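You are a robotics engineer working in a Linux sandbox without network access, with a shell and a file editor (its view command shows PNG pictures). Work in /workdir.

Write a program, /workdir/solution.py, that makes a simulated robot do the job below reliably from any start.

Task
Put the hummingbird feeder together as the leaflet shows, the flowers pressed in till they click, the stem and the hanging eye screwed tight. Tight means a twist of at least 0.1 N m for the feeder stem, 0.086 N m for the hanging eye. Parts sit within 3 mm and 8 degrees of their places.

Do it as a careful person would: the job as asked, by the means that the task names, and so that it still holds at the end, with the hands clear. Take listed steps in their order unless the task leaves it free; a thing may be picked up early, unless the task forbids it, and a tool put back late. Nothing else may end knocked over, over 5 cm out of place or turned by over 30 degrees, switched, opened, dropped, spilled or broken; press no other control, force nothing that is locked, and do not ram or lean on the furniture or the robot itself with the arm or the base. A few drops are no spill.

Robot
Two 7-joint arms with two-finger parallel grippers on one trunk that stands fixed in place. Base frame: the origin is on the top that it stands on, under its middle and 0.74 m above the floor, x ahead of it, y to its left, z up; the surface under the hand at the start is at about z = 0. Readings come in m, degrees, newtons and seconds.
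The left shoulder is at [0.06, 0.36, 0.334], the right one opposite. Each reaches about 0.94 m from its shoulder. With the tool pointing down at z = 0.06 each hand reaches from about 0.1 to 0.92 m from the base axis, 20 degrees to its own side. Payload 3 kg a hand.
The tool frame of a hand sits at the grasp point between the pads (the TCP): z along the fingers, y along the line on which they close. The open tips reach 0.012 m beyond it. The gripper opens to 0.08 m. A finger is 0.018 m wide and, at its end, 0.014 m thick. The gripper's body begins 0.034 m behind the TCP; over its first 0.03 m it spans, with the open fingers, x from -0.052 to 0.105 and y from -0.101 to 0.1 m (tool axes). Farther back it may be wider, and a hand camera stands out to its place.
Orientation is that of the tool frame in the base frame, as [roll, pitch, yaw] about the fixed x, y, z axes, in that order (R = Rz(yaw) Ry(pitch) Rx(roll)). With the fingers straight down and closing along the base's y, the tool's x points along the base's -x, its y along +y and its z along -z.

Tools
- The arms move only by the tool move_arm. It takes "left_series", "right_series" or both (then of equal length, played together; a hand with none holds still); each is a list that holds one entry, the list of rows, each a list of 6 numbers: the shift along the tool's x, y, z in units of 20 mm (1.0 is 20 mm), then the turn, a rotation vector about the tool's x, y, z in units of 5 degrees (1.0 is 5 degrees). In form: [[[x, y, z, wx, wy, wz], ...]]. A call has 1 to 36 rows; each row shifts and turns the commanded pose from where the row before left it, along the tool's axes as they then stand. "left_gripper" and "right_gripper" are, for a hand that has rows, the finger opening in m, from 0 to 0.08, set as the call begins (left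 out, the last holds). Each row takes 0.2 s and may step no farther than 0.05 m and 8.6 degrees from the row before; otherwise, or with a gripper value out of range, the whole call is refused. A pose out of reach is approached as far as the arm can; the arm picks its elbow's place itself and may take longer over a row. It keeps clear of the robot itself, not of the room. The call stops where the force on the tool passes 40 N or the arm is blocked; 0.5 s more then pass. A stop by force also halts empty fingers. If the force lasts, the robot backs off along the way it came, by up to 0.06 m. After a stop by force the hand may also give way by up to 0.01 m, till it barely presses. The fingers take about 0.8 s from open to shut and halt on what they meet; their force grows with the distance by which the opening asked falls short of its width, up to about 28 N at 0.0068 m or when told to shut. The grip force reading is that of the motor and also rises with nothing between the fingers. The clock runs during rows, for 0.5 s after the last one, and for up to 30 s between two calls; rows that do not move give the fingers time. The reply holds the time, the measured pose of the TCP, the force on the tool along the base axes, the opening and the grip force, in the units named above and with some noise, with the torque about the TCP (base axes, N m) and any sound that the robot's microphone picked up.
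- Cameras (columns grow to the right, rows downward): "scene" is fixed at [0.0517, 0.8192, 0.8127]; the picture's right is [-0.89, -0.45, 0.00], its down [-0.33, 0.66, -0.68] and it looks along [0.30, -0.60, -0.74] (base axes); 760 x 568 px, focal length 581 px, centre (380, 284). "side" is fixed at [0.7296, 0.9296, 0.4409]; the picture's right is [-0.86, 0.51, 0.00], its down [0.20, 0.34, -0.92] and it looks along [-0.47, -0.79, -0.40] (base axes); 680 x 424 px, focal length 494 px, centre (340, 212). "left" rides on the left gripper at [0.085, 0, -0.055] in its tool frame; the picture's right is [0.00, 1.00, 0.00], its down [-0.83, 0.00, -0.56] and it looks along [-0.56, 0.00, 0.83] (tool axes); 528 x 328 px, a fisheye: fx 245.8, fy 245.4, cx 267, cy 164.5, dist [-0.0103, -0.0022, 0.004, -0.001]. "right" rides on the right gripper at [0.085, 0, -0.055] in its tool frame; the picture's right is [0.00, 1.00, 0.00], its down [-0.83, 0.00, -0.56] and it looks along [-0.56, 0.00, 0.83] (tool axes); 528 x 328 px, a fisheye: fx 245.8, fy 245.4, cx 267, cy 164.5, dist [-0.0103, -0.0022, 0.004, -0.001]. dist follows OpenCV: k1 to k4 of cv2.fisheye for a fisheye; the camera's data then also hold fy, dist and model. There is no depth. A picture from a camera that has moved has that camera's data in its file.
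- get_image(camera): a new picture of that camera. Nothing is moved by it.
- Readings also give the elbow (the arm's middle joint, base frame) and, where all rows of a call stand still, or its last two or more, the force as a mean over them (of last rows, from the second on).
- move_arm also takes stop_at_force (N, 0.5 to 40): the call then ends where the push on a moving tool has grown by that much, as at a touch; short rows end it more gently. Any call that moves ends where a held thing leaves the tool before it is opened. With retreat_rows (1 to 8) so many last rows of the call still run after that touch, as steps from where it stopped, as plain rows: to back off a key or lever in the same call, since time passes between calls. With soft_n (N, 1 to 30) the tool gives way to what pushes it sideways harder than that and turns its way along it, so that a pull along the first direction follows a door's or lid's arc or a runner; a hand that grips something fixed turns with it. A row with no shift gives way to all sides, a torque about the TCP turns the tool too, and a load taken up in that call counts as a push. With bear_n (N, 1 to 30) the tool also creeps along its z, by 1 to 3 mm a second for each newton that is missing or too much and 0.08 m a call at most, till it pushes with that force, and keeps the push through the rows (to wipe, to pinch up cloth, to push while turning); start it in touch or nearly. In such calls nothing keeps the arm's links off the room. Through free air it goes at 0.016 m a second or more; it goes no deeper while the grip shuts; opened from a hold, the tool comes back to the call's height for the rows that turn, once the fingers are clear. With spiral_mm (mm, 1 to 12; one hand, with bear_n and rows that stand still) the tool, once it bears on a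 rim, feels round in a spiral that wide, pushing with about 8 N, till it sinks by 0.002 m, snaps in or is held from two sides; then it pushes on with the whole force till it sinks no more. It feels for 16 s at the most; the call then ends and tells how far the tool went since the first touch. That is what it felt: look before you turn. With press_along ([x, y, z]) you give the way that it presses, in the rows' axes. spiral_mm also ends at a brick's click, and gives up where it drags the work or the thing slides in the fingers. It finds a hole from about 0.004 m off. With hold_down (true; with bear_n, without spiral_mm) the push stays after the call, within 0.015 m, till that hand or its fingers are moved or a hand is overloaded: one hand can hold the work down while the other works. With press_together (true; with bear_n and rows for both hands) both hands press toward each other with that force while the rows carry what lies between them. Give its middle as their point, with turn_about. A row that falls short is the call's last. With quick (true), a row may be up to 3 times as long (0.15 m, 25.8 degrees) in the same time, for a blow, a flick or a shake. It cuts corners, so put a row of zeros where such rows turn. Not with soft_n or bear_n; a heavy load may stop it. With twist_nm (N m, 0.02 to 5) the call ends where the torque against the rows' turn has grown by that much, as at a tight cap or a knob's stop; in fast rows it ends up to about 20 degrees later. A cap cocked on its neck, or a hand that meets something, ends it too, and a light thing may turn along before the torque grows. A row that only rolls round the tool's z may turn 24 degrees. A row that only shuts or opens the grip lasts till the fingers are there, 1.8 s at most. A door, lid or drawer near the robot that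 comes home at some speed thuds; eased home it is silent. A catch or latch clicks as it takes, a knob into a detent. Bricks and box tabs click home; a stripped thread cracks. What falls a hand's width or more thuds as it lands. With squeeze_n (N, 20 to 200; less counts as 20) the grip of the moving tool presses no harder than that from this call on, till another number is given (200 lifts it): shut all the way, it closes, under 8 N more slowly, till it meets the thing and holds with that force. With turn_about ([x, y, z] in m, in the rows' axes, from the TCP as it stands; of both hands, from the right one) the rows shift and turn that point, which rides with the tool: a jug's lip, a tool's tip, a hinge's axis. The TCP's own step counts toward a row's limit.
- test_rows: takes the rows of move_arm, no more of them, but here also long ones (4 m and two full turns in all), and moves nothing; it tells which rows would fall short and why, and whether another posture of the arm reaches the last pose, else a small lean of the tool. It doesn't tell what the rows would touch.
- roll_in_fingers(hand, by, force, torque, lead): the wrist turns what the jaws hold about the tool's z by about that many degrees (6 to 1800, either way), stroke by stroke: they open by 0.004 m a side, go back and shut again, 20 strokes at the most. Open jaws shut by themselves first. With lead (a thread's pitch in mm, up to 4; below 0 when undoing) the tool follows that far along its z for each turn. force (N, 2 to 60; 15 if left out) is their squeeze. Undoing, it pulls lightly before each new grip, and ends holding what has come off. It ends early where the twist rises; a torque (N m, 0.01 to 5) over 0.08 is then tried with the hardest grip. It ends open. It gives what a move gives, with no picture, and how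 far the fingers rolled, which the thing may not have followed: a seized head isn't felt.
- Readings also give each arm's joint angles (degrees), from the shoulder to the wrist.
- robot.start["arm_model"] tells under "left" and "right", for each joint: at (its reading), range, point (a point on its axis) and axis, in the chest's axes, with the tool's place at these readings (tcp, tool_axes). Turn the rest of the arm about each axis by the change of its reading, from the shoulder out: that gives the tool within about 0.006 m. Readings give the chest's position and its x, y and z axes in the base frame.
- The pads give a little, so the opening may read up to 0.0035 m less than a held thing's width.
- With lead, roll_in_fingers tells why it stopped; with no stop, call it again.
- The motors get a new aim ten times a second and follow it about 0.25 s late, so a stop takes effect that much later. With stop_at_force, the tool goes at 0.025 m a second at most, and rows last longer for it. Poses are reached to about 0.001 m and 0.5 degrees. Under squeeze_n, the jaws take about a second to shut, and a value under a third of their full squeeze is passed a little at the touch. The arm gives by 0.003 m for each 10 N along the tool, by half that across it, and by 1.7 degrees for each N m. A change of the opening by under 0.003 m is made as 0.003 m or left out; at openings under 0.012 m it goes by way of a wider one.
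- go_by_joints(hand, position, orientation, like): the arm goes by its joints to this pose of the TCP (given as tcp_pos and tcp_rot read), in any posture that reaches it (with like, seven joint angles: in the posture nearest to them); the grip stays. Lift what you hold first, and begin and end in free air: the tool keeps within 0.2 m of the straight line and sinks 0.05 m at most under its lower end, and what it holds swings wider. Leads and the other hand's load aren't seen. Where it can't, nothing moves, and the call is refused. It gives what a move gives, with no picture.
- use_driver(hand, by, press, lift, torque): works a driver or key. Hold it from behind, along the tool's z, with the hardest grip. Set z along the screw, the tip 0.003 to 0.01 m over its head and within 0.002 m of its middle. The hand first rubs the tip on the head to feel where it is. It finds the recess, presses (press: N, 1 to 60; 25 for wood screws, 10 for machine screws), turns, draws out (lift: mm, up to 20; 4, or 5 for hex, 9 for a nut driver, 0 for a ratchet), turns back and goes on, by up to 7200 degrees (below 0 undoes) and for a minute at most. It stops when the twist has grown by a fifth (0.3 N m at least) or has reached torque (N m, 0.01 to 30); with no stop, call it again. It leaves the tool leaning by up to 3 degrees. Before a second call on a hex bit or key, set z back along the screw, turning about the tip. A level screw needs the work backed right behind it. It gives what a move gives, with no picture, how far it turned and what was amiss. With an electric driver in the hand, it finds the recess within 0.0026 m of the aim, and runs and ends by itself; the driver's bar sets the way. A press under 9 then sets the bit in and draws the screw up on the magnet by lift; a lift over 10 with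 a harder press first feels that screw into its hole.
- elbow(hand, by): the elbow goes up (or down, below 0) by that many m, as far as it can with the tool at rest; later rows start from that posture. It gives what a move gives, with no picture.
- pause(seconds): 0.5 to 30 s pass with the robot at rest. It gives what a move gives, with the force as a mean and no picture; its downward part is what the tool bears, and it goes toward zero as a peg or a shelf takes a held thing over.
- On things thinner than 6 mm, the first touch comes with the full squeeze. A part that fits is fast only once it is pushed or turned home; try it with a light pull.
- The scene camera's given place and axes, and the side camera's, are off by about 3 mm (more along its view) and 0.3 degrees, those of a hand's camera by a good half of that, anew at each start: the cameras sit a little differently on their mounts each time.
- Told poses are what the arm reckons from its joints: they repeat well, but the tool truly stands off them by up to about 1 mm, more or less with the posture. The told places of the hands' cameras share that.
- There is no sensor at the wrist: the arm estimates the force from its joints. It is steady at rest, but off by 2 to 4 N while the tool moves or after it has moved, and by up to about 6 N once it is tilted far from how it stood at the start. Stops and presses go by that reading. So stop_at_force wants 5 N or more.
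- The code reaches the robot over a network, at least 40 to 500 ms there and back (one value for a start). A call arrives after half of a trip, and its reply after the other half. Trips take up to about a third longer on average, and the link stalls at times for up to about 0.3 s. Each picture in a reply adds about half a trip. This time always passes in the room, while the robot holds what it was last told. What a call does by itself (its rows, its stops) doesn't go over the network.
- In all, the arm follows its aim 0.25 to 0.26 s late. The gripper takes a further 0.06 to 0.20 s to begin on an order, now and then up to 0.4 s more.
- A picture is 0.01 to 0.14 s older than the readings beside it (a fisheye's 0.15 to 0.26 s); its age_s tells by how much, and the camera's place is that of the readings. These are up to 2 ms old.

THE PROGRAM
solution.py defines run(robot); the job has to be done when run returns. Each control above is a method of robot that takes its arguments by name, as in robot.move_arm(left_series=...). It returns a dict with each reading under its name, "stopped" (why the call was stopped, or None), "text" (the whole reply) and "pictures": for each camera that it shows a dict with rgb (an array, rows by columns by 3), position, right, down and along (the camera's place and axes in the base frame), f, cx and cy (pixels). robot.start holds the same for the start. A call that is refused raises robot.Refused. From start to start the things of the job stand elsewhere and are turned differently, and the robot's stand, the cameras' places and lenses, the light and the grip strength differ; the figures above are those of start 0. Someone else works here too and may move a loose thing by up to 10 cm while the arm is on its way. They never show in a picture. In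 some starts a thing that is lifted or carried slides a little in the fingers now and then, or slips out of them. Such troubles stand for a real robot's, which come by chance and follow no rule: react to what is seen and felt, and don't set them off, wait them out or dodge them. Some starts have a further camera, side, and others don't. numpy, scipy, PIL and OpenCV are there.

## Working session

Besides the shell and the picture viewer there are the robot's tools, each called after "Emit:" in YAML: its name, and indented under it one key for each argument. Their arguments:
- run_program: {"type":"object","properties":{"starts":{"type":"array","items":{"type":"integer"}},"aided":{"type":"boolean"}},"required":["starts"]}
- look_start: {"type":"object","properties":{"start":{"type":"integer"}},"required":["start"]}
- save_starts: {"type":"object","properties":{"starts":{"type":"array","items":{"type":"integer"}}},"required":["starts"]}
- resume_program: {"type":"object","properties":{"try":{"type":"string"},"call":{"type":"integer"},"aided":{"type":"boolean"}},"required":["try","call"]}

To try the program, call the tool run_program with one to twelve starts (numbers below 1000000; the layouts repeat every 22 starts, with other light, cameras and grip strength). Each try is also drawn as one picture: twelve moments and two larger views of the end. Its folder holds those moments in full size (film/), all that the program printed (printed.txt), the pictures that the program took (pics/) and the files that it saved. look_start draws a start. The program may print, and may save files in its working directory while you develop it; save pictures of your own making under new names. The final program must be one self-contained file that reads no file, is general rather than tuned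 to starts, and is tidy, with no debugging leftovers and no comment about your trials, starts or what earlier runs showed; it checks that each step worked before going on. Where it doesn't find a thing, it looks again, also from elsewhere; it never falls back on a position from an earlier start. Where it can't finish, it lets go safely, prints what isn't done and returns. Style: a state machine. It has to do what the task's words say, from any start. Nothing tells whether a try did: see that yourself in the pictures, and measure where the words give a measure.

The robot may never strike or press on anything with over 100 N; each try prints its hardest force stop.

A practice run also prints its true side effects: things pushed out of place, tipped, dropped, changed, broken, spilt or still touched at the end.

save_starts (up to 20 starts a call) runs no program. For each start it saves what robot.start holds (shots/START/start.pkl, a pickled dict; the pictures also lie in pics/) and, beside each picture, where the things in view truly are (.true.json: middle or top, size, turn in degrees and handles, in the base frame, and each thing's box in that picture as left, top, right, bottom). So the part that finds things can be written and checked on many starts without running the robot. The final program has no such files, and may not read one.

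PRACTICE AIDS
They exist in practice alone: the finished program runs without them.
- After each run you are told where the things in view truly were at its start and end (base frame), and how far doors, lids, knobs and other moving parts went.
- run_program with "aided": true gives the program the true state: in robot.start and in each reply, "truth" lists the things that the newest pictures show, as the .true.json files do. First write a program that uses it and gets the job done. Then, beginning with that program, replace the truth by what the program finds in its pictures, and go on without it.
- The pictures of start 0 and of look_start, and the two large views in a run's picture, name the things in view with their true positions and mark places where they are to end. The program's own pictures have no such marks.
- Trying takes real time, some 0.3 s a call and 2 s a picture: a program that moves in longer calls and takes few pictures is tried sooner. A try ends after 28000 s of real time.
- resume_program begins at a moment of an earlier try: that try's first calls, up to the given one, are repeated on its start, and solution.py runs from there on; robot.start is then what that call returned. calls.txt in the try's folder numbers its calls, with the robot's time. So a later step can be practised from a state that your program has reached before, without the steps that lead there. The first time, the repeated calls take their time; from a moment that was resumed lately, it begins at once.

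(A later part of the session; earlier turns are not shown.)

```bash
cd /workdir; grep -n "stops so far" runs/035_start229/moves.txt | head -5; cat tmp/lg.sh; cat tmp/mv.sh
```

```text
441:438 move_arm left {'stop_at_force': 10} [275.1 207.9  66.3] F [1.1 0.7 0. ] M [-0.08  0.19  0.21] gap 12.9 29.6 stopped in row 1 (left hand): the force on the tool passed its limit a {'stops so far': '1, the hardest at 40 N', 'stopped in row 1 (left hand)': 'the force on the tool passed its limit at 40 N (the readings are from after the stop); the commanded pose is now the measured one'}
442:439 move_arm left {} [275.1 207.9  65.9] F [-2.9  2.2 14.9] M [-0.12  0.25  0.21] gap 12.9 29.1  {'stops so far': '1, the hardest at 40 N'}
444:440 move_arm left {} [275.2 207.9  65.9] F [0.9 1.3 0.5] M [-0.1   0.19  0.2 ] gap 12.9 29.3  {'stops so far': '1, the hardest at 40 N'}
446:441 move_arm left {} [273.2 208.9  71.1] F [ 1.4  0.1 -1.2] M [-0.07  0.21  0.17] gap 12.9 29.1  {'stops so far': '1, the hardest at 40 N'}
448:442 move_arm left {'stop_at_force': 10} [273.6 209.2  65.6] F [ 0.7  0.9 -0.5] M [-0.15  0.18  0.15] gap 12.9 29.1 stopped in row 1 (left hand): the force on the tool changed by as much {'stops so far': '1, the hardest at 40 N', 'stopped in row 1 (left hand)': "the force on the tool changed by as much as was asked; the commanded pose now lies on the row's line, as far along as the tool got"}
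#!/bin/bash
# condensed log: lg.sh RUN
grep -v '  fit\|TRUE\|  survey\|CHOOSE ->\|RELEASE ->\|SURVEY ->\|RECOVER ->\|REVIEW -> CHOOSE' /workdir/runs/$1/log.txt | sed -E 's/ +cpu [0-9]$//; s/array\(\[ ?//; s/\]\)//; s/ [0-9]+s\]/]/; s/feeding //; s/feeder //; s/INSPECT -> FETCH /I/; s/ALIGN -> INSERT/A/; s/INSERT -> RELEASE/In/; s/CHECK -> CHOOSE/ok/; s/FETCH -> ALIGN /F/; s/ +/ /g; s/[\x27]//g' | cut -c1-${2:-110} | tr '\n' ' ' | sed 's/ok /ok\n/g'; echo
#!/bin/bash
# mv.sh RUN a b
awk -v a=$2 -v b=$3 '$1 ~ /^[0-9]+$/ && $1>=a && $1<=b' /workdir/runs/$1/moves.txt | sed -E "s/'head pan, tilt': [^]]*\],? ?//; s/'stops so far': [^,}]*,? ?//; s/ +/ /g; s/\{\}//g; s/move_arm/mv/; s/go_by_joints/gj/; s/'//g" | cut -c1-${4:-170}
```

```bash
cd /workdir
grep -n "passed its limit" runs/035_start229/moves.txt | cut -c1-260; tmp/lg.sh 035_start229
```

```text
441:438 move_arm left {'stop_at_force': 10} [275.1 207.9  66.3] F [1.1 0.7 0. ] M [-0.08  0.19  0.21] gap 12.9 29.6 stopped in row 1 (left hand): the force on the tool passed its limit a {'stops so far': '1, the hardest at 40 N', 'stopped in row 1 (left hand)'
455:446 move_arm left {'stop_at_force': 10} [274.7 209.3  65.6] F [0.3 0.7 2.7] M [-0.19  0.09  0.17] gap 12.9 29.1 stopped in row 1 (left hand): the force on the tool passed its limit a {'stops so far': '2, the hardest at 66 N', 'stopped in row 1 (left hand)'
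[31] I(perch, 0.24, 0.07, 0.01, tilt 35) [40] Fright [51] A [52] In [58] ok
[65] I(perch, 0.12, 0.16, 0.01, tilt 35) [74] FETCH -> PUT_DOWN right [80] PUT_DOWN -> INSPECT [86] I(perch, 0.2 , 0.12, 0.01, tilt 36) [95] Fright [107] A [108] In [114] ok
[123] I(perch, 0.48, 0.03, 0.01, tilt 35) [136] Fleft [151] A [152] In [158] ok
[169] I(perch, 0.53, -0.16, 0.01, tilt 35) [182] Fright [196] A [197] In [203] ok
[220] I(cover, 0.24, 0.49, 0.01, tilt 0) [229] Fleft [242] A [243] In [249] ok
[268] INSPECT -> CHOOSE (hanging eye, 0.47, 0.26, 0.01, tilt 91) [274] I(flower, 0.52, 0.1 , 0.01, tilt 0) [285] Fright [298] A [300] In [306] ok
[319] I(flower, 0.22, -0.15, 0.01, tilt 37) [328] Fleft [342] A [344] In [350] ok
[362] I(flower, 0.18, -0.24, 0.01, tilt 0) [371] Fleft [385] A [387] In [393] ok
[405] I(flower, 0.28, -0.27, 0.01, tilt 0) [415] Fleft [429] A [463] In [469] ok
[489] I(stem, 0.41, -0.07, 0.05, tilt 0) [498] Fleft [513] A [514] INSERT -> START_THREAD [523] START_THREAD -> RELEASE [593] SCREW -> TIGHTEN [620] TIGHTEN -> CHECK_SCREW [626] CHECK_SCREW -> CHOOSE [641] I(rain guard, 0.46, 0.44, 0.04, tilt 0) [650] Fleft [664] A [673] In [679] ok
[696] INSPECT -> CHOOSE (ant moat, 0.41, 0.57, 0.01, tilt 0) [702] I(bead, 0.23, 0.63, 0.01, tilt 0) [711] Fleft [722] A [739] In [745] ok
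[761] I(ant moat, 0.41, 0.57, 0.01, tilt 0) [770] Fleft [782] A [783] In [789] ok
[806] I(hanging eye, 0.47, 0.26, 0.01, tilt 91) [818] FETCH -> PUT_DOWN right [825] PUT_DOWN -> INSPECT [831] I(hanging eye, 0.49, -0.12, 0.01, tilt 92) [840] FETCH -> HAND_OVER right [857] HAND_OVER -> ALIGN [872] A [873] INSERT -> START_THREAD [882] START_THREAD -> RELEASE [973] SCREW -> TIGHTEN [995] TIGHTEN -> CHECK_SCREW [1001] CHECK_SCREW -> CHOOSE [1009] FINISH -> DONE 
```

```bash
cd /workdir; cat src/p_job.py | sed -n 1,340p
```

```text
# --------------------------------------------------------------------------------------------
# The job
# --------------------------------------------------------------------------------------------

OVERLOOKS = {"left": [(0.3, 0.58, 0), (0.42, 0.36, 0), (0.42, 0.0, 0), (0.28, 0.12, 0)],
             "right": [(0.3, -0.58, 0), (0.42, -0.36, 0), (0.28, -0.12, 0)]}
BESIDE_ROBOT = {"left": [(0.04, 0.74, 90), (0.17, 0.7, 60), (0.28, 0.14, -50)],
                "right": [(0.04, -0.74, -90), (0.17, -0.7, -60), (0.28, -0.14, 50)]}
ROUND_FEEDER = np.array([(0.1, -0.1, 0), (0.1, 0.1, 0), (0.0, 0.0, 0)])
OTHER_PLACES = [(0, 0, 0), (0.06, 0.05, 0), (-0.02, -0.05, 0), (0.12, -0.03, 0)]
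FAR_VIEWS = [(0.22, 50, 1.5), (0.28, 45, 2.0), (0.26, 60, 2.2), (0.36, 42, 3.0)]
TOP_VIEWS = [(0.2, 5, 0), (0.24, 5, 0.3), (0.22, 20, 0.4), (0.22, 35, 0.8), (0.3, 25, 1.4),
             *FAR_VIEWS]
SIDE_VIEWS = [(0.15, 34, 0), (0.17, 20, 0.3), (0.17, 50, 0.3), (0.22, 34, 0.6), (0.26, 20, 1.0),
              *FAR_VIEWS]
LOW_VIEWS = [(0.19, 68, 0), (0.22, 68, 0.2), (0.26, 70, 0.5), (0.22, 55, 0.6), (0.26, 55, 0.9),
             (0.31, 65, 1.2), (0.3, 76, 1.4), (0.36, 72, 1.8), (0.43, 74, 2.6)]
SLIDES = [(0, 8, 0), (0, -4, 0), *product((-3, 0, 3), (0, 3), (-12, 0, 12))]
ON_TABLE = (3, 3, 1, 0.2, 0.2, 2)
ROUND_HOLE = sorted((np.array([i + j % 2 / 2, 0.87 * j, 0]) * 1.3 * MM
                     for i, j in product(range(-4, 5), range(-2, 3))),
                    key=lambda offset: np.hypot(offset[0], 1.8 * offset[1]))[:31]
FIRM_PUSH, LIGHT_PUSH, PULL = 4.5 * MM, 0.8 * MM, 8 * MM
FLOWER_PUSHES = np.array([4, 9, 11, 14, 17]) * MM
PATIENCE = 80


class State(Enum):
    SURVEY = auto()
    CHOOSE = auto()
    SLIDE_BASIN = auto()
    INSPECT = auto()
    FETCH = auto()
    MAKE_ROOM = auto()
    RAKE = auto()
    PUT_DOWN = auto()
    HAND_OVER = auto()
    ALIGN = auto()
    INSERT = auto()
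    START_THREAD = auto()
    RELEASE = auto()
    CHECK = auto()
    SCREW = auto()
    TIGHTEN = auto()
    CHECK_SCREW = auto()
    REVIEW = auto()
    RECOVER = auto()
    FINISH = auto()
    DONE = auto()


class Job:
    """The state machine. Each state is a method that returns the next state."""

    def __init__(self, robot):
        self.rig = Rig(robot)
        self.arms, self.world = self.rig.arms, self.rig.world
        self.state = State.SURVEY
        self.thing = self.hand = self.seating = None
        self.watching = False
        self.views, self.poor_views, self.troubles = [], [], []
        self.surveys = self.slides = self.effort = 0
        self.facing = self.setback = None
        self.steps_at_review = STEPS

    def run(self):
        while self.state is not State.DONE:
            self.effort += 1
            if self.effort == PATIENCE:
                self.state = State.FINISH
            try:
                self.state = getattr(self, self.state.name.lower())()
            except (Setback, ValueError, IndexError) as setback:
                again = isinstance(setback, NoWay) and str(setback) != self.setback
                self.setback = str(setback)
                if self.effort >= PATIENCE:
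                    self.state = State.DONE
                elif not again:
                    self.state = State.RECOVER

    @property
    def step(self):
        return self.world.steps_left()[0]

    @property
    def load(self):
        return self.rig.load[self.hand]

    def survey(self):
        """Looks over the table, and beside the robot too if the next part is missing. With a part
        in one hand, the other one only looks for the feeder."""
        world = self.world
        if not self.surveys:
            for hand in HANDS:
                T = self.arms.tool(hand)
                self.arms.line(hand, moved(T, UP * (0.4 - T[2, 3])))
        self.surveys += 1
        if any(self.rig.load.values()):
            world.locate_feeder(world.chart(self.look_over_feeder(OTHER[self.hand])))
            return State.CHOOSE
        views = self.look_over(OVERLOOKS)
        world.survey(views)
        if self.facing is None:
            self.facing = heading(world.basin[:, 0])
        if world.steps_left() and not self.unfinished() and not self.options():
            world.survey(views + self.look_over(BESIDE_ROBOT))
        return State.CHOOSE

    def look_over(self, places):
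        """Pictures from high above these places, each time a little off in another way."""
        rig, views = self.rig, []
        offset = np.array(OTHER_PLACES[(self.surveys - 1) % len(OTHER_PLACES)])
        for hand in places:
            rig.park(OTHER[hand])
            for place in places[hand]:
                reach = rig.reach(rig.space(hand), overlook(*(place + offset)))
                if reach and rig.try_travel(hand, reach):
                    views.append(rig.look(hand))
        if len(views) < 2:
            raise Setback("the arms find no place to look from")
        return views

    def look_over_feeder(self, hand):
        return self.look_over({hand: (*self.world.basin[:2, 3], 0) + ROUND_FEEDER})

    def options(self):
        return [thing for thing in self.world.loose if self.step.part in thing.kinds]

    def unfinished(self):
        """The part that stands on its thread and is not yet tight, if there is one."""
        return next((thing for thing in self.world.seated if not thing.fast), None)

    def choose(self):
        """Goes on with the part in hand, or picks the loose thing that is likeliest to serve."""
        world = self.world
        if any(self.rig.load.values()):
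            fit_to_seat = self.load.thing.part is self.step.part and self.load.setbacks < 3
            return State.ALIGN if fit_to_seat else State.PUT_DOWN
        if world.steps_left() != self.steps_at_review:
            return State.REVIEW
        if not world.steps_left():
            return State.FINISH
        world.stuck, self.thing = None, self.unfinished()
        if self.thing:
            return State.SCREW if self.thing.to_turn > 0 else State.TIGHTEN
        if cramping(world.basin[:2, 3]) > 0.025 and self.slides < 3 and not world.count(COVERS):
            return State.SLIDE_BASIN
        if not self.options():
            raise Setback(f"no {self.step.part.name} is to be seen")
        self.thing = min(self.options(), key=lambda thing: (
            self.troubles_with(thing) + np.linalg.norm(thing.centre - world.basin[:3, 3])))
        return State.INSPECT

    def slide_basin(self):
        """Slides the basin away from the robot, so that the hands get to all its sockets."""
        rig, arms, world = self.rig, self.arms, self.world
        self.slides += 1
        plan = plan_slide(rig)
        if plan is None:
            return State.CHOOSE
        hand = self.hand = plan.hand
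        rig.park(OTHER[hand])
        rig.travel(hand, plan.reach)
        fit = best_fit(BASIN, [world.basin], [rig.look(hand)], world.known([BASIN]))
        if fit.support < 0.4:
            raise Setback("the basin cannot be made out")
        self.close_on(BASINS, fit.T @ plan.grip.T, plan.opening)
        arms.line(hand, moved(arms.aim[hand], plan.way), stop_at_force=15)
        self.let_go(plan.opening)
        return State.SURVEY

    def troubles_with(self, thing):
        return sum(np.linalg.norm(thing.centre - place) < 0.03 for place in self.troubles)

    def look_at(self, thing, choices, unlike=()):
        """A picture of the thing by the handier camera, from elsewhere than those other views."""
        rig, centre = self.rig, thing.centre

        def too_alike(eye):
            return sum(0.05 * max(35 - angle(eye - centre, view.eye - centre), 0) for view in unlike)

        screens = self.world.known([thing])
        reaches = {hand: rig.viewpoint(rig.own_space(hand), centre, choices, screens, too_alike)
                   for hand in HANDS}
        hand = min(HANDS, key=lambda hand: reaches[hand].cost + 0.7 * rig.is_parked(hand)
                   if reaches[hand] else np.inf)
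        rig.park(OTHER[hand])
        rig.travel(hand, reaches[hand])
        return rig.look(hand)

    def inspect(self):
        """Finds out from two sides how the thing and its neighbours lie."""
        world, thing = self.world, self.thing
        farther = 0.0 if thing.small else 0.06
        self.views = []
        for choices in (TOP_VIEWS, SIDE_VIEWS):
            self.views.append(self.look_at(thing, [(d + farther, *more) for d, *more in choices],
                                           self.views + self.poor_views[-4:]))
            if len(self.views) == 1:
                world.restock(self.views, thing.centre)
                if thing not in world.loose:
                    return State.CHOOSE
        near = [other for other in world.loose if other is not thing and other.small
                and np.linalg.norm((other.centre - thing.centre)[:2]) < 0.1 + farther]
        found = world.identify(thing, self.views)
        for other in near:
            world.identify(other, self.views)
        self.poor_views = [] if found and len(thing.kinds) == 1 else self.poor_views + self.views
        if not found:
            raise Setback(f"the {thing.part.name} cannot be made out")
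        if world.stuck or (thing.part is self.step.part and not self.accept()):
            return State.FETCH
        self.troubles.append(thing.centre)
        return State.CHOOSE

    def fetch(self):
        """Takes the thing, after a last look from just above it."""
        rig, arms, world, thing = self.rig, self.arms, self.world, self.thing
        plan = plan_fetch(rig, self.step, thing)
        if plan is None:
            return State.MAKE_ROOM
        hand = self.hand = plan.hand
        rig.park(OTHER[hand])
        rig.travel(hand, plan.reach)
        views, blockers = [rig.look(hand)] + self.views, world.known([thing])
        fit = refine([Fit(thing.part.shape, thing.T, (3, 3, 0.7, 2, 2, 4))], views, blockers, slack=1)
        if appraise(fit, thing.part, views[:1], blockers).purities[0] < 0.3:
            return State.INSPECT
        T = fit.T @ plan.grip.T
        rig.failed_grips.append((hand, T))
        self.close_on(thing.part, T, plan.opening)
        world.loose.remove(thing)
        rig.load[hand] = Load(thing, inv(arms.tool(hand)) @ fit.T, arms.opening(hand))
        arms.line(hand, lifted(T, plan.rise))
        rig.check_hold(hand)
        rig.failed_grips.pop()
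        as_planned = (-3 * MM < arms.opening(hand) - plan.grip.width < 2 * MM
                      and self.find_load([rig.look(hand)]).supports.max() > 0.4)
        return {plan_seat: State.ALIGN, plan_meeting: State.HAND_OVER, plan_sweep: State.RAKE,
                plan_laying: State.PUT_DOWN}[plan.onward if as_planned else plan_laying]

    def close_on(self, part, T, opening):
        """Brings the fingers round the part, to this tool pose, and shuts them."""
        arms, hand = self.arms, self.hand
        arms.line(hand, T @ shift(z=-0.03), opening=opening)
        arms.line(hand, T, stop_at_force=10)
        if gap_between(arms.tool(hand), T)[0] > 4 * MM:
            raise Setback(f"the fingers met something at the {part.name}")
        arms.shut(hand)
        if arms.opening(hand) < 1.5 * MM:
            raise Setback(f"the fingers missed the {part.name}")

    def make_room(self):
        """No hand can take the thing. Its fellows go first, which may clear the way; after that
        the stem is fetched to rake it out."""
        world, thing = self.world, self.thing
        stem = next((other for other in world.loose if other.part is STEMS), thing)
        if stem is thing:
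            raise Setback(f"there is no room to take the {thing.part.name}")
        self.troubles.append(thing.centre)
        if self.troubles_with(thing) < 2:
            return State.CHOOSE
        world.stuck, self.thing = thing, stem
        return State.INSPECT

    def rake(self):
        """Pushes the stuck thing into the open with the nut of the stem."""
        rig, arms, hand, stuck = self.rig, self.arms, self.hand, self.world.stuck
        plan = plan_sweep(rig, self.step, hand, self.load)
        if plan:
            planned = self.load.T
            rig.park(OTHER[hand])
            rig.travel(hand, plan.reach)
            self.find_load([rig.look(hand)])
            slid = apply(plan.first, self.load.T[:3, 3]) - apply(plan.first, planned[:3, 3])
            if arms.line(hand, moved(plan.first, -slid), stop_at_force=10):
                arms.line(hand, moved(plan.last, -slid), stop_at_force=12)
            arms.line(hand, lifted(arms.aim[hand]))
            stuck.T, stuck.posed = pose(plan.goal), False
            rig.check_hold(hand)
            self.find_load([rig.look(hand)])
        return State.PUT_DOWN

    def find_load(self, views):
        """Corrects the pose of the part in the hand, which may have slid or turned there; gives
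        its pose in the first view."""
        tool, load, blockers = self.arms.tool(self.hand), self.load, self.world.known()

        def slid(x=0, z=0, degrees=0):
            T = shift(x * MM, 0, z * MM) @ turn(1, degrees) @ load.T
            return refine([load.expect(tool, T, SLID)], views, blockers, slack=1.5)

        fit, other = refine([load.fit(tool)], views, blockers, slack=1.5), slid()
        if max(fit.supports.min(), other.supports.min()) < 0.6:
            other = max([other] + [slid(*guess) for guess in SLIDES], key=Fit.merit)
        if other.merit() > 1.3 * fit.merit() and other.supports.max() > 0.4:
            fit, load.taken = other, inv(tool) @ other.T
        if fit.supports.max() > 0.4:
            load.T = inv(tool) @ fit.T
        return fit

    def put_down(self):
        """Lays the part down in the open, from where it can be taken in a better way."""
        rig, arms, hand, load = self.rig, self.arms, self.hand, self.load
        plan = plan_laying(rig, self.step, hand, load)
        if plan is None:
            raise Setback(f"there is no room to lay the {load.thing.part.name} down")
        rig.park(OTHER[hand])
        rig.travel(hand, plan.reach)
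        arms.line(hand, moved(plan.T, UP * 0.015))
        arms.line(hand, plan.T, stop_at_force=8)
        arms.grip(hand, plan.opening)
        rig.load[hand] = self.world.stuck = None
        thing = self.thing = load.thing
        thing.T = arms.tool(hand) @ load.T
        if thing.small:
            thing.T, thing.posed = pose(thing.centre), False
        self.world.loose.append(thing)
        rig.layings.append(thing.centre[:2])
        arms.line(hand, arms.aim[hand] @ shift(z=-WITHDRAW))
        arms.line(hand, moved(arms.aim[hand], UP * 0.03), opening=WIDE_OPEN)
        return State.INSPECT

    def hand_over(self):
        """Passes the part to the other hand, which takes it by its upper end."""
        rig, arms, giver, load = self.rig, self.arms, self.hand, self.load
        plan = plan_meeting(rig, self.step, giver, load)
        if plan is None:
            return State.PUT_DOWN
        taker = plan.hand
        rig.park(taker)
        rig.travel(giver, plan.giving)
        rig.travel(taker, plan.reach)
        for back in (0.03, 0.0):
            fit = self.find_load([rig.look(taker), rig.look(giver)])
            if fit.supports.max() < 0.4:
                raise Setback(f"the {load.thing.part.name} cannot be made out in the hand")
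            T = fit.T @ plan.grip.T
```

```bash
cd /workdir; sed -n 340,680p src/p_job.py
```

```text
            T = fit.T @ plan.grip.T
            if not arms.line(taker, T @ shift(z=-back), opening=plan.opening, stop_at_force=8):
                raise Setback(f"the fingers met something at the {load.thing.part.name}")
        arms.shut(taker)
        if not -4 * MM < arms.opening(taker) - plan.grip.width < 3 * MM:
            raise Setback(f"the fingers missed the {load.thing.part.name}")
        arms.grip(giver, load.width + 9 * MM)
        rig.load[giver] = None
        rig.load[taker] = Load(load.thing, inv(arms.tool(taker)) @ fit.T, arms.opening(taker))
        self.hand = taker
        arms.line(giver, arms.aim[giver] @ shift(z=-STANDOFF))
        arms.grip(giver, WIDE_OPEN)
        rig.check_hold(taker)
        self.find_load([rig.look(taker), rig.look(giver)])
        return State.RAKE if self.world.stuck else State.ALIGN

    def seat_pose(self, height):
        """The tool pose that holds the part so far above its seat."""
        seat = self.world.base(self.step) @ self.seating.place
        if self.step.spins is ANY_SPIN:
            seat = seat @ turn(2, heading((inv(seat) @ self.arms.tool(self.hand) @ self.load.T)[:, 0]))
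        return moved(seat @ inv(self.load.T), UP * height)

    def align(self):
        """Brings the part over its place; both cameras tell how it stands to that place."""
        rig, arms, world, step, hand = self.rig, self.arms, self.world, self.step, self.hand
        self.seating = plan_seat(rig, step, hand, self.load)
        if self.seating is None:
            return State.HAND_OVER
        rig.park(OTHER[hand])
        rig.travel(hand, self.seating.reach)
        entry = moved(world.base(step) @ self.seating.place, UP * (step.depth + 3 * MM))[:3, 3]
        if step.thread:
            arms.wind(hand, entry, min(20 - arms.wrist_room(hand, -1), -1))
        self.watch(entry)
        for height in (HOVER, 0.008):
            arms.line(hand, self.seat_pose(step.depth + height))
            rig.check_hold(hand)
            self.measure()
        arms.line(hand, self.seat_pose(step.depth + 3 * MM))
        return State.INSERT

    def watch(self, entry):
        """Puts the other hand's camera where it sees the point from the side."""
        rig, hand = self.rig, self.hand
        space = rig.space(OTHER[hand])
        way = [self.seat_pose(z) for z in np.linspace(self.seating.slide, self.step.depth + HOVER, 4)]
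        holder = [body for T in way for body in hand_shapes(T, self.seating.opening)]
        space.other_hand += holder + [(PALM, way[0] @ shift(z=-WITHDRAW))]
        if self.step.thread:
            space.other_hand += [(PALM, wound(way[0], entry, a)) for a in range(30, 360, 30)]
        low = self.seat_pose(self.step.depth)
        own = unit((apply(low, CAMERA_MOUNT[:3, 3]) - entry) * (1, 1, 0))
        self.watching = False
        for _ in range(3):
            reach = rig.viewpoint(
                space, entry, LOW_VIEWS, self.world.known() + hand_shapes(low, self.load.width),
                lambda eye: 1.5 * (own @ unit((eye - entry) * (1, 1, 0))) ** 2)
            if reach is None or reach.cost > 7 or self.watching:
                break
            self.watching = rig.try_travel(OTHER[hand], reach)

    def both_views(self):
        hands = (self.hand, OTHER[self.hand]) if self.watching else (self.hand,)
        return [self.rig.look(hand) for hand in hands]

    def fit_with_base(self, fit, views):
        """Refines the fit of the part together with one of its base, which it gives."""
        shape = self.step.base
        under = Fit(shape, self.world.base(self.step), ON_TABLE)
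        refine([fit, under], views, [body for body in self.world.known([self.thing])
                                     if body[0] is not shape], slack=1.5)
        return under

    def measure(self):
        """Corrects the pose of the part in the hand and that of the feeder by new pictures."""
        views = self.both_views()
        self.find_load(views)
        tool = self.arms.tool(self.hand)
        held = self.load.fit(tool)
        under = self.fit_with_base(held, views)
        if held.supports.max() < 0.2 or (under.supports.max() < 0.4 and self.step.base is BASIN):
            raise Setback(f"the {self.step.part.name} and its place cannot be made out")
        if held.supports.max() > 0.4:
            self.load.T = inv(tool) @ held.T
        if under.supports.max() < 0.4:
            self.world.follow_feeder(views)
        else:
            self.world.move_feeder(under.T @ inv(under.guess), held.T[:3, 3])

    def height(self):
        """How far above its seat the part in the hand is."""
        return self.arms.tool(self.hand)[2, 3] - self.seat_pose(0)[2, 3]

    def insert(self):
        """Lowers the part into its place. If it meets the rim, it feels for the hole round it,
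        farthest along the pads, where the part may have slid. A thread is tried in any case."""
        arms, step, hand = self.arms, self.step, self.hand
        arms.clicks, clear = 0, step.depth + 3 * MM
        offsets = apply(turn(2, heading(arms.aim[hand][:, 1]) - 90), ROUND_HOLE + ROUND_HOLE[:1])
        for number, offset in enumerate(offsets):
            if number:
                clear = max(clear, self.height() + 3 * MM)
                arms.play(hand, [moved(arms.aim[hand], UP * 3 * MM),
                                 moved(self.seat_pose(clear), offset)])
                if number % 6 == 0:
                    self.measure()
                    arms.line(hand, moved(self.seat_pose(clear), offset))
            bottom = moved(self.seat_pose(self.seating.slide or -4 * MM), offset)
            arms.line(hand, bottom, stop_at_force=10)
            self.rig.check_hold(hand)
            entered = self.press_home() if step.part is FLOWERS else self.height() < step.entered
            if entered or (step.thread and number == len(ROUND_HOLE)):
                self.load.T = moved(self.load.T, -offset @ arms.aim[hand][:3, :3])
                return State.START_THREAD if step.thread else State.RELEASE
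        raise Setback(f"the {step.part.name} does not go into its place")

    def press_home(self):
        """Presses the flower down till it clicks; tells whether it did. Once its peg is in the
        port, it is pressed harder and harder, and taken anew in case it is wedged."""
        arms, hand = self.arms, self.hand
        for number, push in enumerate(FLOWER_PUSHES):
            if arms.clicks or (number and self.height() > self.step.entered):
                break
            if number > 1:
                arms.press(hand, 0)
                arms.grip(hand, self.load.width + 4 * MM)
                arms.shut(hand)
            arms.press(hand, push)
        arms.press(hand, 0)
        return arms.clicks > 0

    def stroke(self, axis, degrees, push, **options):
        """Turns the part in the fingers clockwise; the push keeps the feeder from turning along.
        Tells by how many degrees the hand went."""
        arms, hand = self.arms, self.hand
        arms.line(hand, moved(arms.aim[hand], -UP * push))
        turned = arms.wind(hand, axis, degrees, PITCH, **options)
        arms.relax(hand)
        return turned

    def start_thread(self):
        """Gives the part its first stroke. If the thread has caught, the feeder comes along when
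        the part is pulled up a little."""
        arms, world, step, hand = self.arms, self.world, self.step, self.hand
        turned = self.stroke((arms.aim[hand] @ self.load.T)[:3, 3], arms.wrist_room(hand, 1),
                             FIRM_PUSH)
        low, base = arms.aim[hand], world.base(step)
        arms.line(hand, moved(low, UP * PULL))
        views, blockers = self.both_views(), [b for b in world.known() if b[0] is not step.base]
        fit = max((refine([Fit(step.base, moved(base, UP * z), (1.5, 1.5, 3, 1, 1, 2))], views,
                          blockers, slack=1.5) for z in (0, PULL)), key=Fit.merit)
        if fit.supports.max() > 0.4 and fit.T[2, 3] - base[2, 3] < 0.35 * PULL:
            raise Setback(f"the thread of the {step.part.name} has not caught")
        arms.line(hand, low)
        self.load.thing.fast, self.load.thing.to_turn = False, step.thread.degrees + 30 - turned
        return State.RELEASE

    def release(self):
        """Lets go and draws the hand back."""
        arms, hand, load = self.arms, self.hand, self.load
        self.thing, load.thing.T = load.thing, self.seat_pose(0) @ load.T
        self.rig.load[hand] = None
        (self.world.loose if self.thing.fast else self.world.seated).append(self.thing)
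        self.let_go(self.seating.opening)
        self.seating = None
        return State.CHECK if self.thing.fast else State.SCREW

    def let_go(self, opening):
        arms, hand = self.arms, self.hand
        arms.grip(hand, opening)
        arms.line(hand, arms.aim[hand] @ shift(z=-WITHDRAW))
        arms.line(hand, moved(arms.aim[hand], UP * 0.02), opening=WIDE_OPEN)

    def check(self):
        """Looks whether the part sits in its place; if that is in doubt, it is inspected."""
        fit = Fit(self.thing.part.shape, self.thing.T, (3, 3, 3, 5, 5, 5))
        under = self.fit_with_base(fit, self.both_views())
        if under.supports.max() > 0.4:
            self.world.move_feeder(under.T @ inv(under.guess), fit.T[:3, 3])
        self.thing.T = fit.T
        return State.CHOOSE if fit.supports.max() > 0.45 and self.accept() else State.INSPECT

    def accept(self):
        """Counts the thing as seated if it is; tells whether."""
        if self.thing.part is not self.step.part or not self.world.seat(self.thing, self.step):
            return False
        self.note_progress()
        return True

    def note_progress(self):
        self.effort, self.poor_views, self.rig.layings = 0, [], []

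    def come_to_thread(self, candidates):
        """Puts the open fingers round the part that stands on its thread."""
        rig, thing = self.rig, self.thing
        plan = plan_turning(rig, thing, candidates)
        if plan is None:
            raise Setback(f"there is no room to turn the {thing.part.name}")
        hand = self.hand = plan.hand
        rig.park(OTHER[hand])
        rig.travel(hand, plan.reach)
        for back in (0.03, 0.0):
            self.centre_fingers(plan, back)
        return plan

    def centre_fingers(self, plan, back=0.0):
        """Looks where the feeder stands now, and brings the fingers to their grip at the spin that
        the hand has, or that far short of it."""
        arms, hand, thing = self.arms, self.hand, self.thing
        self.world.follow_feeder([self.rig.look(hand)])
        arms.aim[hand] = arms.tool(hand)
        T = moved(thing.T @ plan.grip.T, UP * PITCH * max(thing.to_turn, 0) / 360)
        T = wound(T, thing.T[:3, 3], heading(T[:, 1]) - heading(arms.aim[hand][:, 1]))
        if not arms.line(hand, T @ shift(z=-back), opening=plan.opening, stop_at_force=10):
            raise Setback(f"the fingers met something at the {thing.part.name}")

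    def shut_on_thread(self, plan):
        self.arms.shut(self.hand, SQUEEZE)
        if not -4 * MM < self.arms.opening(self.hand) - plan.grip.width < 3 * MM:
            raise Setback(f"the fingers missed the {self.thing.part.name}")

    def screw(self):
        """Runs the part down its thread, stroke by stroke."""
        arms, thing = self.arms, self.thing
        plan = self.come_to_thread(self.step.thread.running)
        hand = plan.hand
        while thing.to_turn > 0:
            lacking = thing.to_turn + 10 - arms.wrist_room(hand, 1)
            if lacking > 0:
                arms.wind(hand, thing.T[:3, 3], -min(lacking, arms.wrist_room(hand, -1)), step=20)
                self.centre_fingers(plan)
            self.shut_on_thread(plan)
            turned = self.stroke(thing.T[:3, 3], min(thing.to_turn + 1, arms.wrist_room(hand, 1)),
                                 FIRM_PUSH)
            thing.to_turn -= turned
            arms.grip(hand, plan.opening)
            if thing.to_turn > 0 and turned < 20:
                raise Setback(f"the hand has no room to turn the {thing.part.name}")
        self.let_go(plan.opening)
        return State.TIGHTEN

    def tighten(self):
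        """At the end of its thread the part takes the feeder along under a light push. It is then
        turned under a firm push till the pads slip, and the feeder is set back as it faced."""
        arms, world, thing = self.arms, self.world, self.thing
        plan = self.come_to_thread(self.step.thread.firm)
        hand, axis = plan.hand, thing.T[:3, 3]
        self.shut_on_thread(plan)
        arms.line(hand, moved(arms.aim[hand], -UP * LIGHT_PUSH))
        for _ in range(2):
            arms.wind(hand, axis, 24, PITCH, step=4)
            if world.follow_feeder([self.rig.look(hand)]) > 3:
                break
        else:
            thing.to_turn = 120.0
            arms.relax(hand)
            self.let_go(plan.opening)
            return State.SCREW
        self.stroke(thing.T[:3, 3], 22, FIRM_PUSH - LIGHT_PUSH, step=3)
        world.follow_feeder([self.rig.look(hand)])
        strayed, axis = min(wrap(self.facing - heading(world.basin[:, 0])), 60), thing.T[:3, 3]
        if strayed > 8:
            arms.line(hand, moved(arms.aim[hand], UP * PULL / 2))
            world.move_feeder(wound(np.eye(4), axis, arms.wind(hand, axis, -strayed, step=4)), axis)
            arms.line(hand, moved(arms.aim[hand], -UP * PULL / 2))
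        self.let_go(plan.opening)
        return State.CHECK_SCREW

    def check_screw(self):
        """Looks from the side whether the tight part has come down to its seat."""
        world, thing = self.world, self.thing
        world.follow_feeder([self.rig.look(self.hand)])
        view = self.look_at(thing, LOW_VIEWS, self.poor_views[-4:])
        fits = [Fit(thing.part.shape, thing.T @ turn(2, a), (1.5, 1.5, 3, 1, 1, 20))
                for a in range(0, max(thing.part.period, 1), 30)]
        fit, under = max(((fit, self.fit_with_base(fit, [view])) for fit in fits),
                         key=lambda pair: pair[0].merit())
        proud = (inv(under.T @ self.step.places[0]) @ fit.T)[2, 3]
        if fit.support < 0.3 or proud > 2.2 * MM:
            self.poor_views.append(view)
            thing.to_turn = 120.0
            raise Setback(f"the {thing.part.name} is not seen to be down on its seat")
        thing.fast = True
        self.note_progress()
        return State.CHOOSE

    def review(self):
        """After each step, looks whether the perches, which nothing holds down, are still there."""
        self.steps_at_review = self.world.steps_left()
        lost = self.world.lost_perches(self.look_over_feeder(self.hand))
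        return State.SURVEY if lost else State.CHOOSE

    def recover(self):
        """Draws both hands back from whatever they are at, to look at everything anew. With a part
        in hand, every other try goes without that."""
        rig, arms = self.rig, self.arms
        if self.thing:
            self.troubles.append(self.thing.centre)
        for hand in sorted(HANDS, key=lambda hand: rig.load[hand] is not None):
            load, T = rig.load[hand], arms.tool(hand)
            if load:
                load.setbacks += 1
                rise = self.step.depth + HOVER - self.height() if self.seating else 0.0
                arms.line(hand, moved(T, UP * max(rise, 0.03 * (T[2, 3] < 0.3))))
            elif not rig.is_parked(hand):
                arms.relax(hand)
                arms.grip(hand, arms.opening(hand) + 8 * MM)
                arms.line(hand, T @ shift(z=-WITHDRAW), stop_at_force=15)
                arms.grip(hand, WIDE_OPEN)
        self.seating = self.world.stuck = None
        at_once = any(load and load.setbacks % 2 for load in rig.load.values())
        return State.CHOOSE if at_once else State.SURVEY

    def finish(self):
        """Tells what is not done, lays down what is still held, and takes the hands clear."""
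        for step in self.world.steps_left():
            print(f"Not done: {len(step.places) - self.world.count(step.part)} x {step.part.name}")
        if self.world.steps_left():
            print(f"The last setback: {self.setback}")
        self.effort = PATIENCE
        if any(self.rig.load.values()):
            with suppress(Setback):
                self.put_down()
        if any(self.rig.load.values()):
            T = self.arms.tool(self.hand)
            self.arms.line(self.hand, moved(T, -UP * T[2, 3]), stop_at_force=8)
            self.rig.load[self.hand] = None
            self.let_go(self.arms.opening(self.hand) + 9 * MM)
        for hand in HANDS:
            with suppress(Setback):
                self.rig.park(hand)
        return State.DONE


def run(robot):
    Job(robot).run()
```

```bash
cd /workdir; tmp/mv.sh 035_start229 425 466 220; cat src/k_arms.py
```

```text
425 mv left  [274.9 211.3 76.8] F [ 0.4 -0.2 0.9] M [-0.1 -0.03 0.29] gap 12.9 28.8 
426 pause {seconds: 0.5} 
429 mv left  [274.6 208.9 71.7] F [ 0.3 1.6 -0.3] M [-0.26 0.09 0.29] gap 12.9 29.1 
430 mv left {stop_at_force: 10} [274.9 209.2 66.7] F [1.1 1.8 0.1] M [-0.23 0.19 0.19] gap 12.9 29.1 stopped in row 1 (left hand): the force on the tool changed by as much {stopped in row 1 (left hand): "the force on the
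431 mv left  [274.9 208.5 66.5] F [-1.3 2.3 11.1] M [-0.17 0.3 0.16] gap 12.9 29.4 
432 mv left  [274.9 208.5 66.5] F [1.7 1.5 0.3] M [-0.2 0.26 0.17] gap 12.9 29.3 
433 mv left  [273.9 209.7 72.1] F [1.3 0.9 1.3] M [-0.09 0.28 0.13] gap 12.9 29.3 
434 mv left {stop_at_force: 10} [273.9 209.9 65.7] F [0.8 1.5 0.2] M [-0.19 0.19 0.21] gap 12.9 28.9 stopped in row 1 (left hand): the force on the tool changed by as much {stopped in row 1 (left hand): "the force on the
435 mv left  [273.9 209.9 65.5] F [-1.5 1.4 11.7] M [-0.14 0.31 0.23] gap 12.9 29.3 
436 mv left  [273.9 209.9 65.5] F [1.3 0.7 0.3] M [-0.11 0.25 0.25] gap 12.9 29.0 
437 mv left  [275.4 207.7 72.3] F [0.1 0.9 0.4] M [-0.07 0.19 0.14] gap 12.9 29.0 
438 mv left {stop_at_force: 10} [275.1 207.9 66.3] F [1.1 0.7 0. ] M [-0.08 0.19 0.21] gap 12.9 29.6 stopped in row 1 (left hand): the force on the tool passed its limit a {the hardest at 40 N, stopped in row 1 (left han
439 mv left  [275.1 207.9 65.9] F [-2.9 2.2 14.9] M [-0.12 0.25 0.21] gap 12.9 29.1 {the hardest at 40 N}
440 mv left  [275.2 207.9 65.9] F [0.9 1.3 0.5] M [-0.1 0.19 0.2 ] gap 12.9 29.3 {the hardest at 40 N}
441 mv left  [273.2 208.9 71.1] F [ 1.4 0.1 -1.2] M [-0.07 0.21 0.17] gap 12.9 29.1 {the hardest at 40 N}
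442 mv left {stop_at_force: 10} [273.6 209.2 65.6] F [ 0.7 0.9 -0.5] M [-0.15 0.18 0.15] gap 12.9 29.1 stopped in row 1 (left hand): the force on the tool changed by as much {the hardest at 40 N, stopped in row 1 (left h
443 mv left  [273.7 209.2 65.6] F [-3.2 1.4 14.7] M [-0.13 0.26 0.15] gap 12.9 29.0 {the hardest at 40 N}
444 mv left  [273.7 209.2 65.6] F [0.5 0.6 0.1] M [-0.11 0.18 0.15] gap 12.9 28.7 {the hardest at 40 N}
445 mv left  [275. 209.2 71.4] F [1.6 0.8 0.1] M [-0.15 0.24 0.06] gap 12.9 29.5 {the hardest at 40 N}
446 mv left {stop_at_force: 10} [274.7 209.3 65.6] F [0.3 0.7 2.7] M [-0.19 0.09 0.17] gap 12.9 29.1 stopped in row 1 (left hand): the force on the tool passed its limit a {the hardest at 66 N, stopped in row 1 (left han
447 mv left  [274.8 209.4 65.6] F [-3. 1.8 16.1] M [-0.21 0.17 0.16] gap 12.9 29.1 {the hardest at 66 N}
448 mv left  [274.8 209.3 65.6] F [1. 1. 0.] M [-0.17 0.07 0.18] gap 12.9 29.1 {the hardest at 66 N}
449 mv left  [274.9 207.6 71.9] F [-0.3 0. 0.9] M [-0.11 -0.05 0.13] gap 12.9 28.8 {the hardest at 66 N}
450 mv left {stop_at_force: 10} [274.5 207.7 65.4] F [0.6 1.3 0.8] M [-0.27 -0.03 0.26] gap 12.9 29.4 stopped in row 1 (left hand): the force on the tool changed by as much {the hardest at 66 N, stopped in row 1 (left ha
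451 mv left  [274.6 207.7 65.3] F [-3.4 2.2 16.3] M [-0.29 0.05 0.25] gap 12.9 28.9 {the hardest at 66 N}
452 mv left  [274.7 207.7 65.5] F [0.6 1.3 0.2] M [-0.26 -0.05 0.25] gap 12.9 28.3 {the hardest at 66 N}
453 mv left  [275.5 209.1 71.8] F [1.6 0.9 0.9] M [-0.24 -0.01 0.22] gap 12.9 29.5 {the hardest at 66 N}
454 pause {seconds: 0.5} {the hardest at 66 N}
457 mv left  [276.1 209.2 70. ] F [ 0.8 1.7 -0.4] M [-0.15 -0.06 0.21] gap 12.9 28.7 {the hardest at 66 N}
458 mv left {stop_at_force: 10} [276. 208.6 65.4] F [0.6 0.5 2. ] M [-0.19 0. 0.25] gap 12.9 29.1 stopped in row 1 (left hand): the force on the tool changed by as much {the hardest at 66 N, stopped in row 1 (left hand):
459 mv left  [276.1 208.8 65.3] F [-2.9 1.4 17.3] M [-0.24 0.11 0.23] gap 12.9 29.1 {the hardest at 66 N}
460 mv left  [276.1 208.7 65.4] F [1. 0.8 1.5] M [-0.21 0.01 0.25] gap 12.9 29.4 {the hardest at 66 N}
461 mv left  [273.3 210.9 69.8] F [1.5 1.1 0. ] M [-0.23 0.04 0.21] gap 12.9 28.8 {the hardest at 66 N}
462 mv left {stop_at_force: 10} [272.6 211.7 57.3] F [1.7 0.7 2.5] M [-0.1 0.19 0.17] gap 12.9 29.1 stopped in row 1 (left hand): the force on the tool changed by as much {heard: snap, the hardest at 66 N, stopped in row
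463 mv left  [272.6 211.7 57.3] F [2.2 0.7 1.3] M [-0.09 0.18 0.17] gap 12.9 29.6 {the hardest at 66 N}
464 mv left {left_gripper: 0.0219} [273.1 211.6 57.4] F [0.4 1.3 1.5] M [-0.18 -0.09 0.18] gap 21.8 0.2 {the hardest at 66 N}
465 mv left  [274.9 206.9 102.3] F [ 1.5 1.1 -0.4] M [-0.07 0.16 0.1 ] gap 21.8 0.0 {the hardest at 66 N}
466 mv left {left_gripper: 0.08} [274.2 206.9 122.4] F [0.7 1.1 0.4] M [-0.2 0.14 0.11] gap 79.6 0.1 {the hardest at 66 N}


# --------------------------------------------------------------------------------------------
# The robot's controls, in poses
# --------------------------------------------------------------------------------------------

class Arms:
    """Sends moves and keeps the newest readings."""

    def __init__(self, robot):
        self.robot, self.reply = robot, robot.start
        self.readings = dict(robot.start)
        self.aim = {hand: self.tool(hand) for hand in HANDS}
        self.resting, self.clicks = True, 0
        self.mount = {hand: calibrate_camera(robot.start["pictures"][hand], self.opening(hand))
                      for hand in HANDS}

    def call(self, control, **arguments):
        try:
            self.reply = getattr(self.robot, control)(**arguments)
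        except self.robot.Refused as refusal:
            raise Setback(f"{control} was refused: {refusal}") from None
        self.readings.update(self.reply)
        self.resting = control in ("pause", "get_image")
        self.clicks += any(sound in self.reply.get("heard", "") for sound in ("snap", "click"))
        return self.reply

    def tool(self, hand):
        R = Rotation.from_euler("xyz", self.readings[hand + "_tcp_rot"], degrees=True).as_matrix()
        return pose(self.readings[hand + "_tcp_pos"], R)

    def joints(self, hand):
        return np.array(self.readings[hand + "_joint angles"], float)

    def opening(self, hand):
        return float(np.clip(self.readings[hand + "_finger_gap"], 0, WIDE_OPEN))

    def force(self, hand):
        return np.array(self.readings[hand + "_ft_force"], float)

    def series(self, hand, poses):
        rows = []
        for A, B in zip([self.aim[hand]] + poses, poses):
            D = inv(A) @ B
            rows.append([*(D[:3, 3] / 0.02), *(np.degrees(rotvec(D[:3, :3])) / 5)])
        return {hand + "_series": [np.round(rows, 5).tolist()]}

    def play(self, hand, poses, opening=None, **options):
        """Takes the tool through these poses; tells whether the move ran to its end."""
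        if opening is not None:
            options[hand + "_gripper"] = float(np.clip(opening, 0, WIDE_OPEN))
        reply = self.call("move_arm", **self.series(hand, poses), **options)
        short = reply["stopped"] or "out of reach" in reply["text"]
        self.aim[hand] = self.tool(hand) if short else poses[-1]
        return not short

    def line(self, hand, T, step=0.03, **options):
        distance = gap_between(self.aim[hand], T)[0]
        return self.play(hand, between(self.aim[hand], T, max(step, distance / 30)), **options)

    def grip(self, hand, opening):
        self.play(hand, [self.aim[hand]], opening)

    def shut(self, hand, squeeze=200):
        self.play(hand, [self.aim[hand]], 0.0, squeeze_n=squeeze)

    def relax(self, hand):
        """Takes back whatever the tool presses with."""
        self.line(hand, self.tool(hand))

    def press(self, hand, depth):
        """Aims straight down, that far below where the tool stands."""
        aim = self.aim[hand]
        self.line(hand, moved(aim, UP * (self.tool(hand)[2, 3] - depth - aim[2, 3])), step=1.5 * MM)

    def wrist_room(self, hand, way):
        """By how many degrees the tool can still roll about its z, forward (1) or back (-1)."""
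        low, high = JOINT_RANGE[6] + (14, -14)
        now = self.joints(hand)[6]
        return max(high - now if (way > 0) == (hand == "right") else now - low, 1.0)

    def wind(self, hand, axis, degrees, pitch=0.0, step=15):
        """Turns the tool clockwise about the vertical through this point, sinking with the pitch,
        and keeps off where the arm would fall short; tells by how many degrees it got."""
        start = self.aim[hand]
        angles = np.linspace(0, degrees, int(abs(degrees) / step) + 2)[1:]
        poses = [moved(wound(start, axis, a), -UP * pitch * a / 360) for a in angles]
        verdict = self.call("test_rows", **self.series(hand, poses))["text"]
        short = re.search(r"fall short: row (\d+)", verdict)
        self.play(hand, poses[:max(int(short[1]) - 2, 0)] or [start] if short else poses)
        got = heading(start[:, 1]) - heading(self.aim[hand][:, 1])
        return degrees / 2 + wrap(got - degrees / 2)

    def swing(self, hand, joints):
        """Goes to this posture by the joints; tells whether the robot agreed to."""
        T = tool_pose(hand, joints)
        try:
            reply = self.call("go_by_joints", hand=hand, position=T[:3, 3].tolist(),
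                              orientation=np.array(roll_pitch_yaw(T)).tolist(),
                              like=np.asarray(joints).tolist())
        except Setback:
            return False
        self.aim[hand] = self.tool(hand) if reply["stopped"] else T
        return True

    def pause(self, seconds=0.5):
        self.call("pause", seconds=seconds)

    def picture(self, hand):
        if not self.resting:
            self.pause()
        return self.call("get_image", camera=hand)["pictures"][hand]
```

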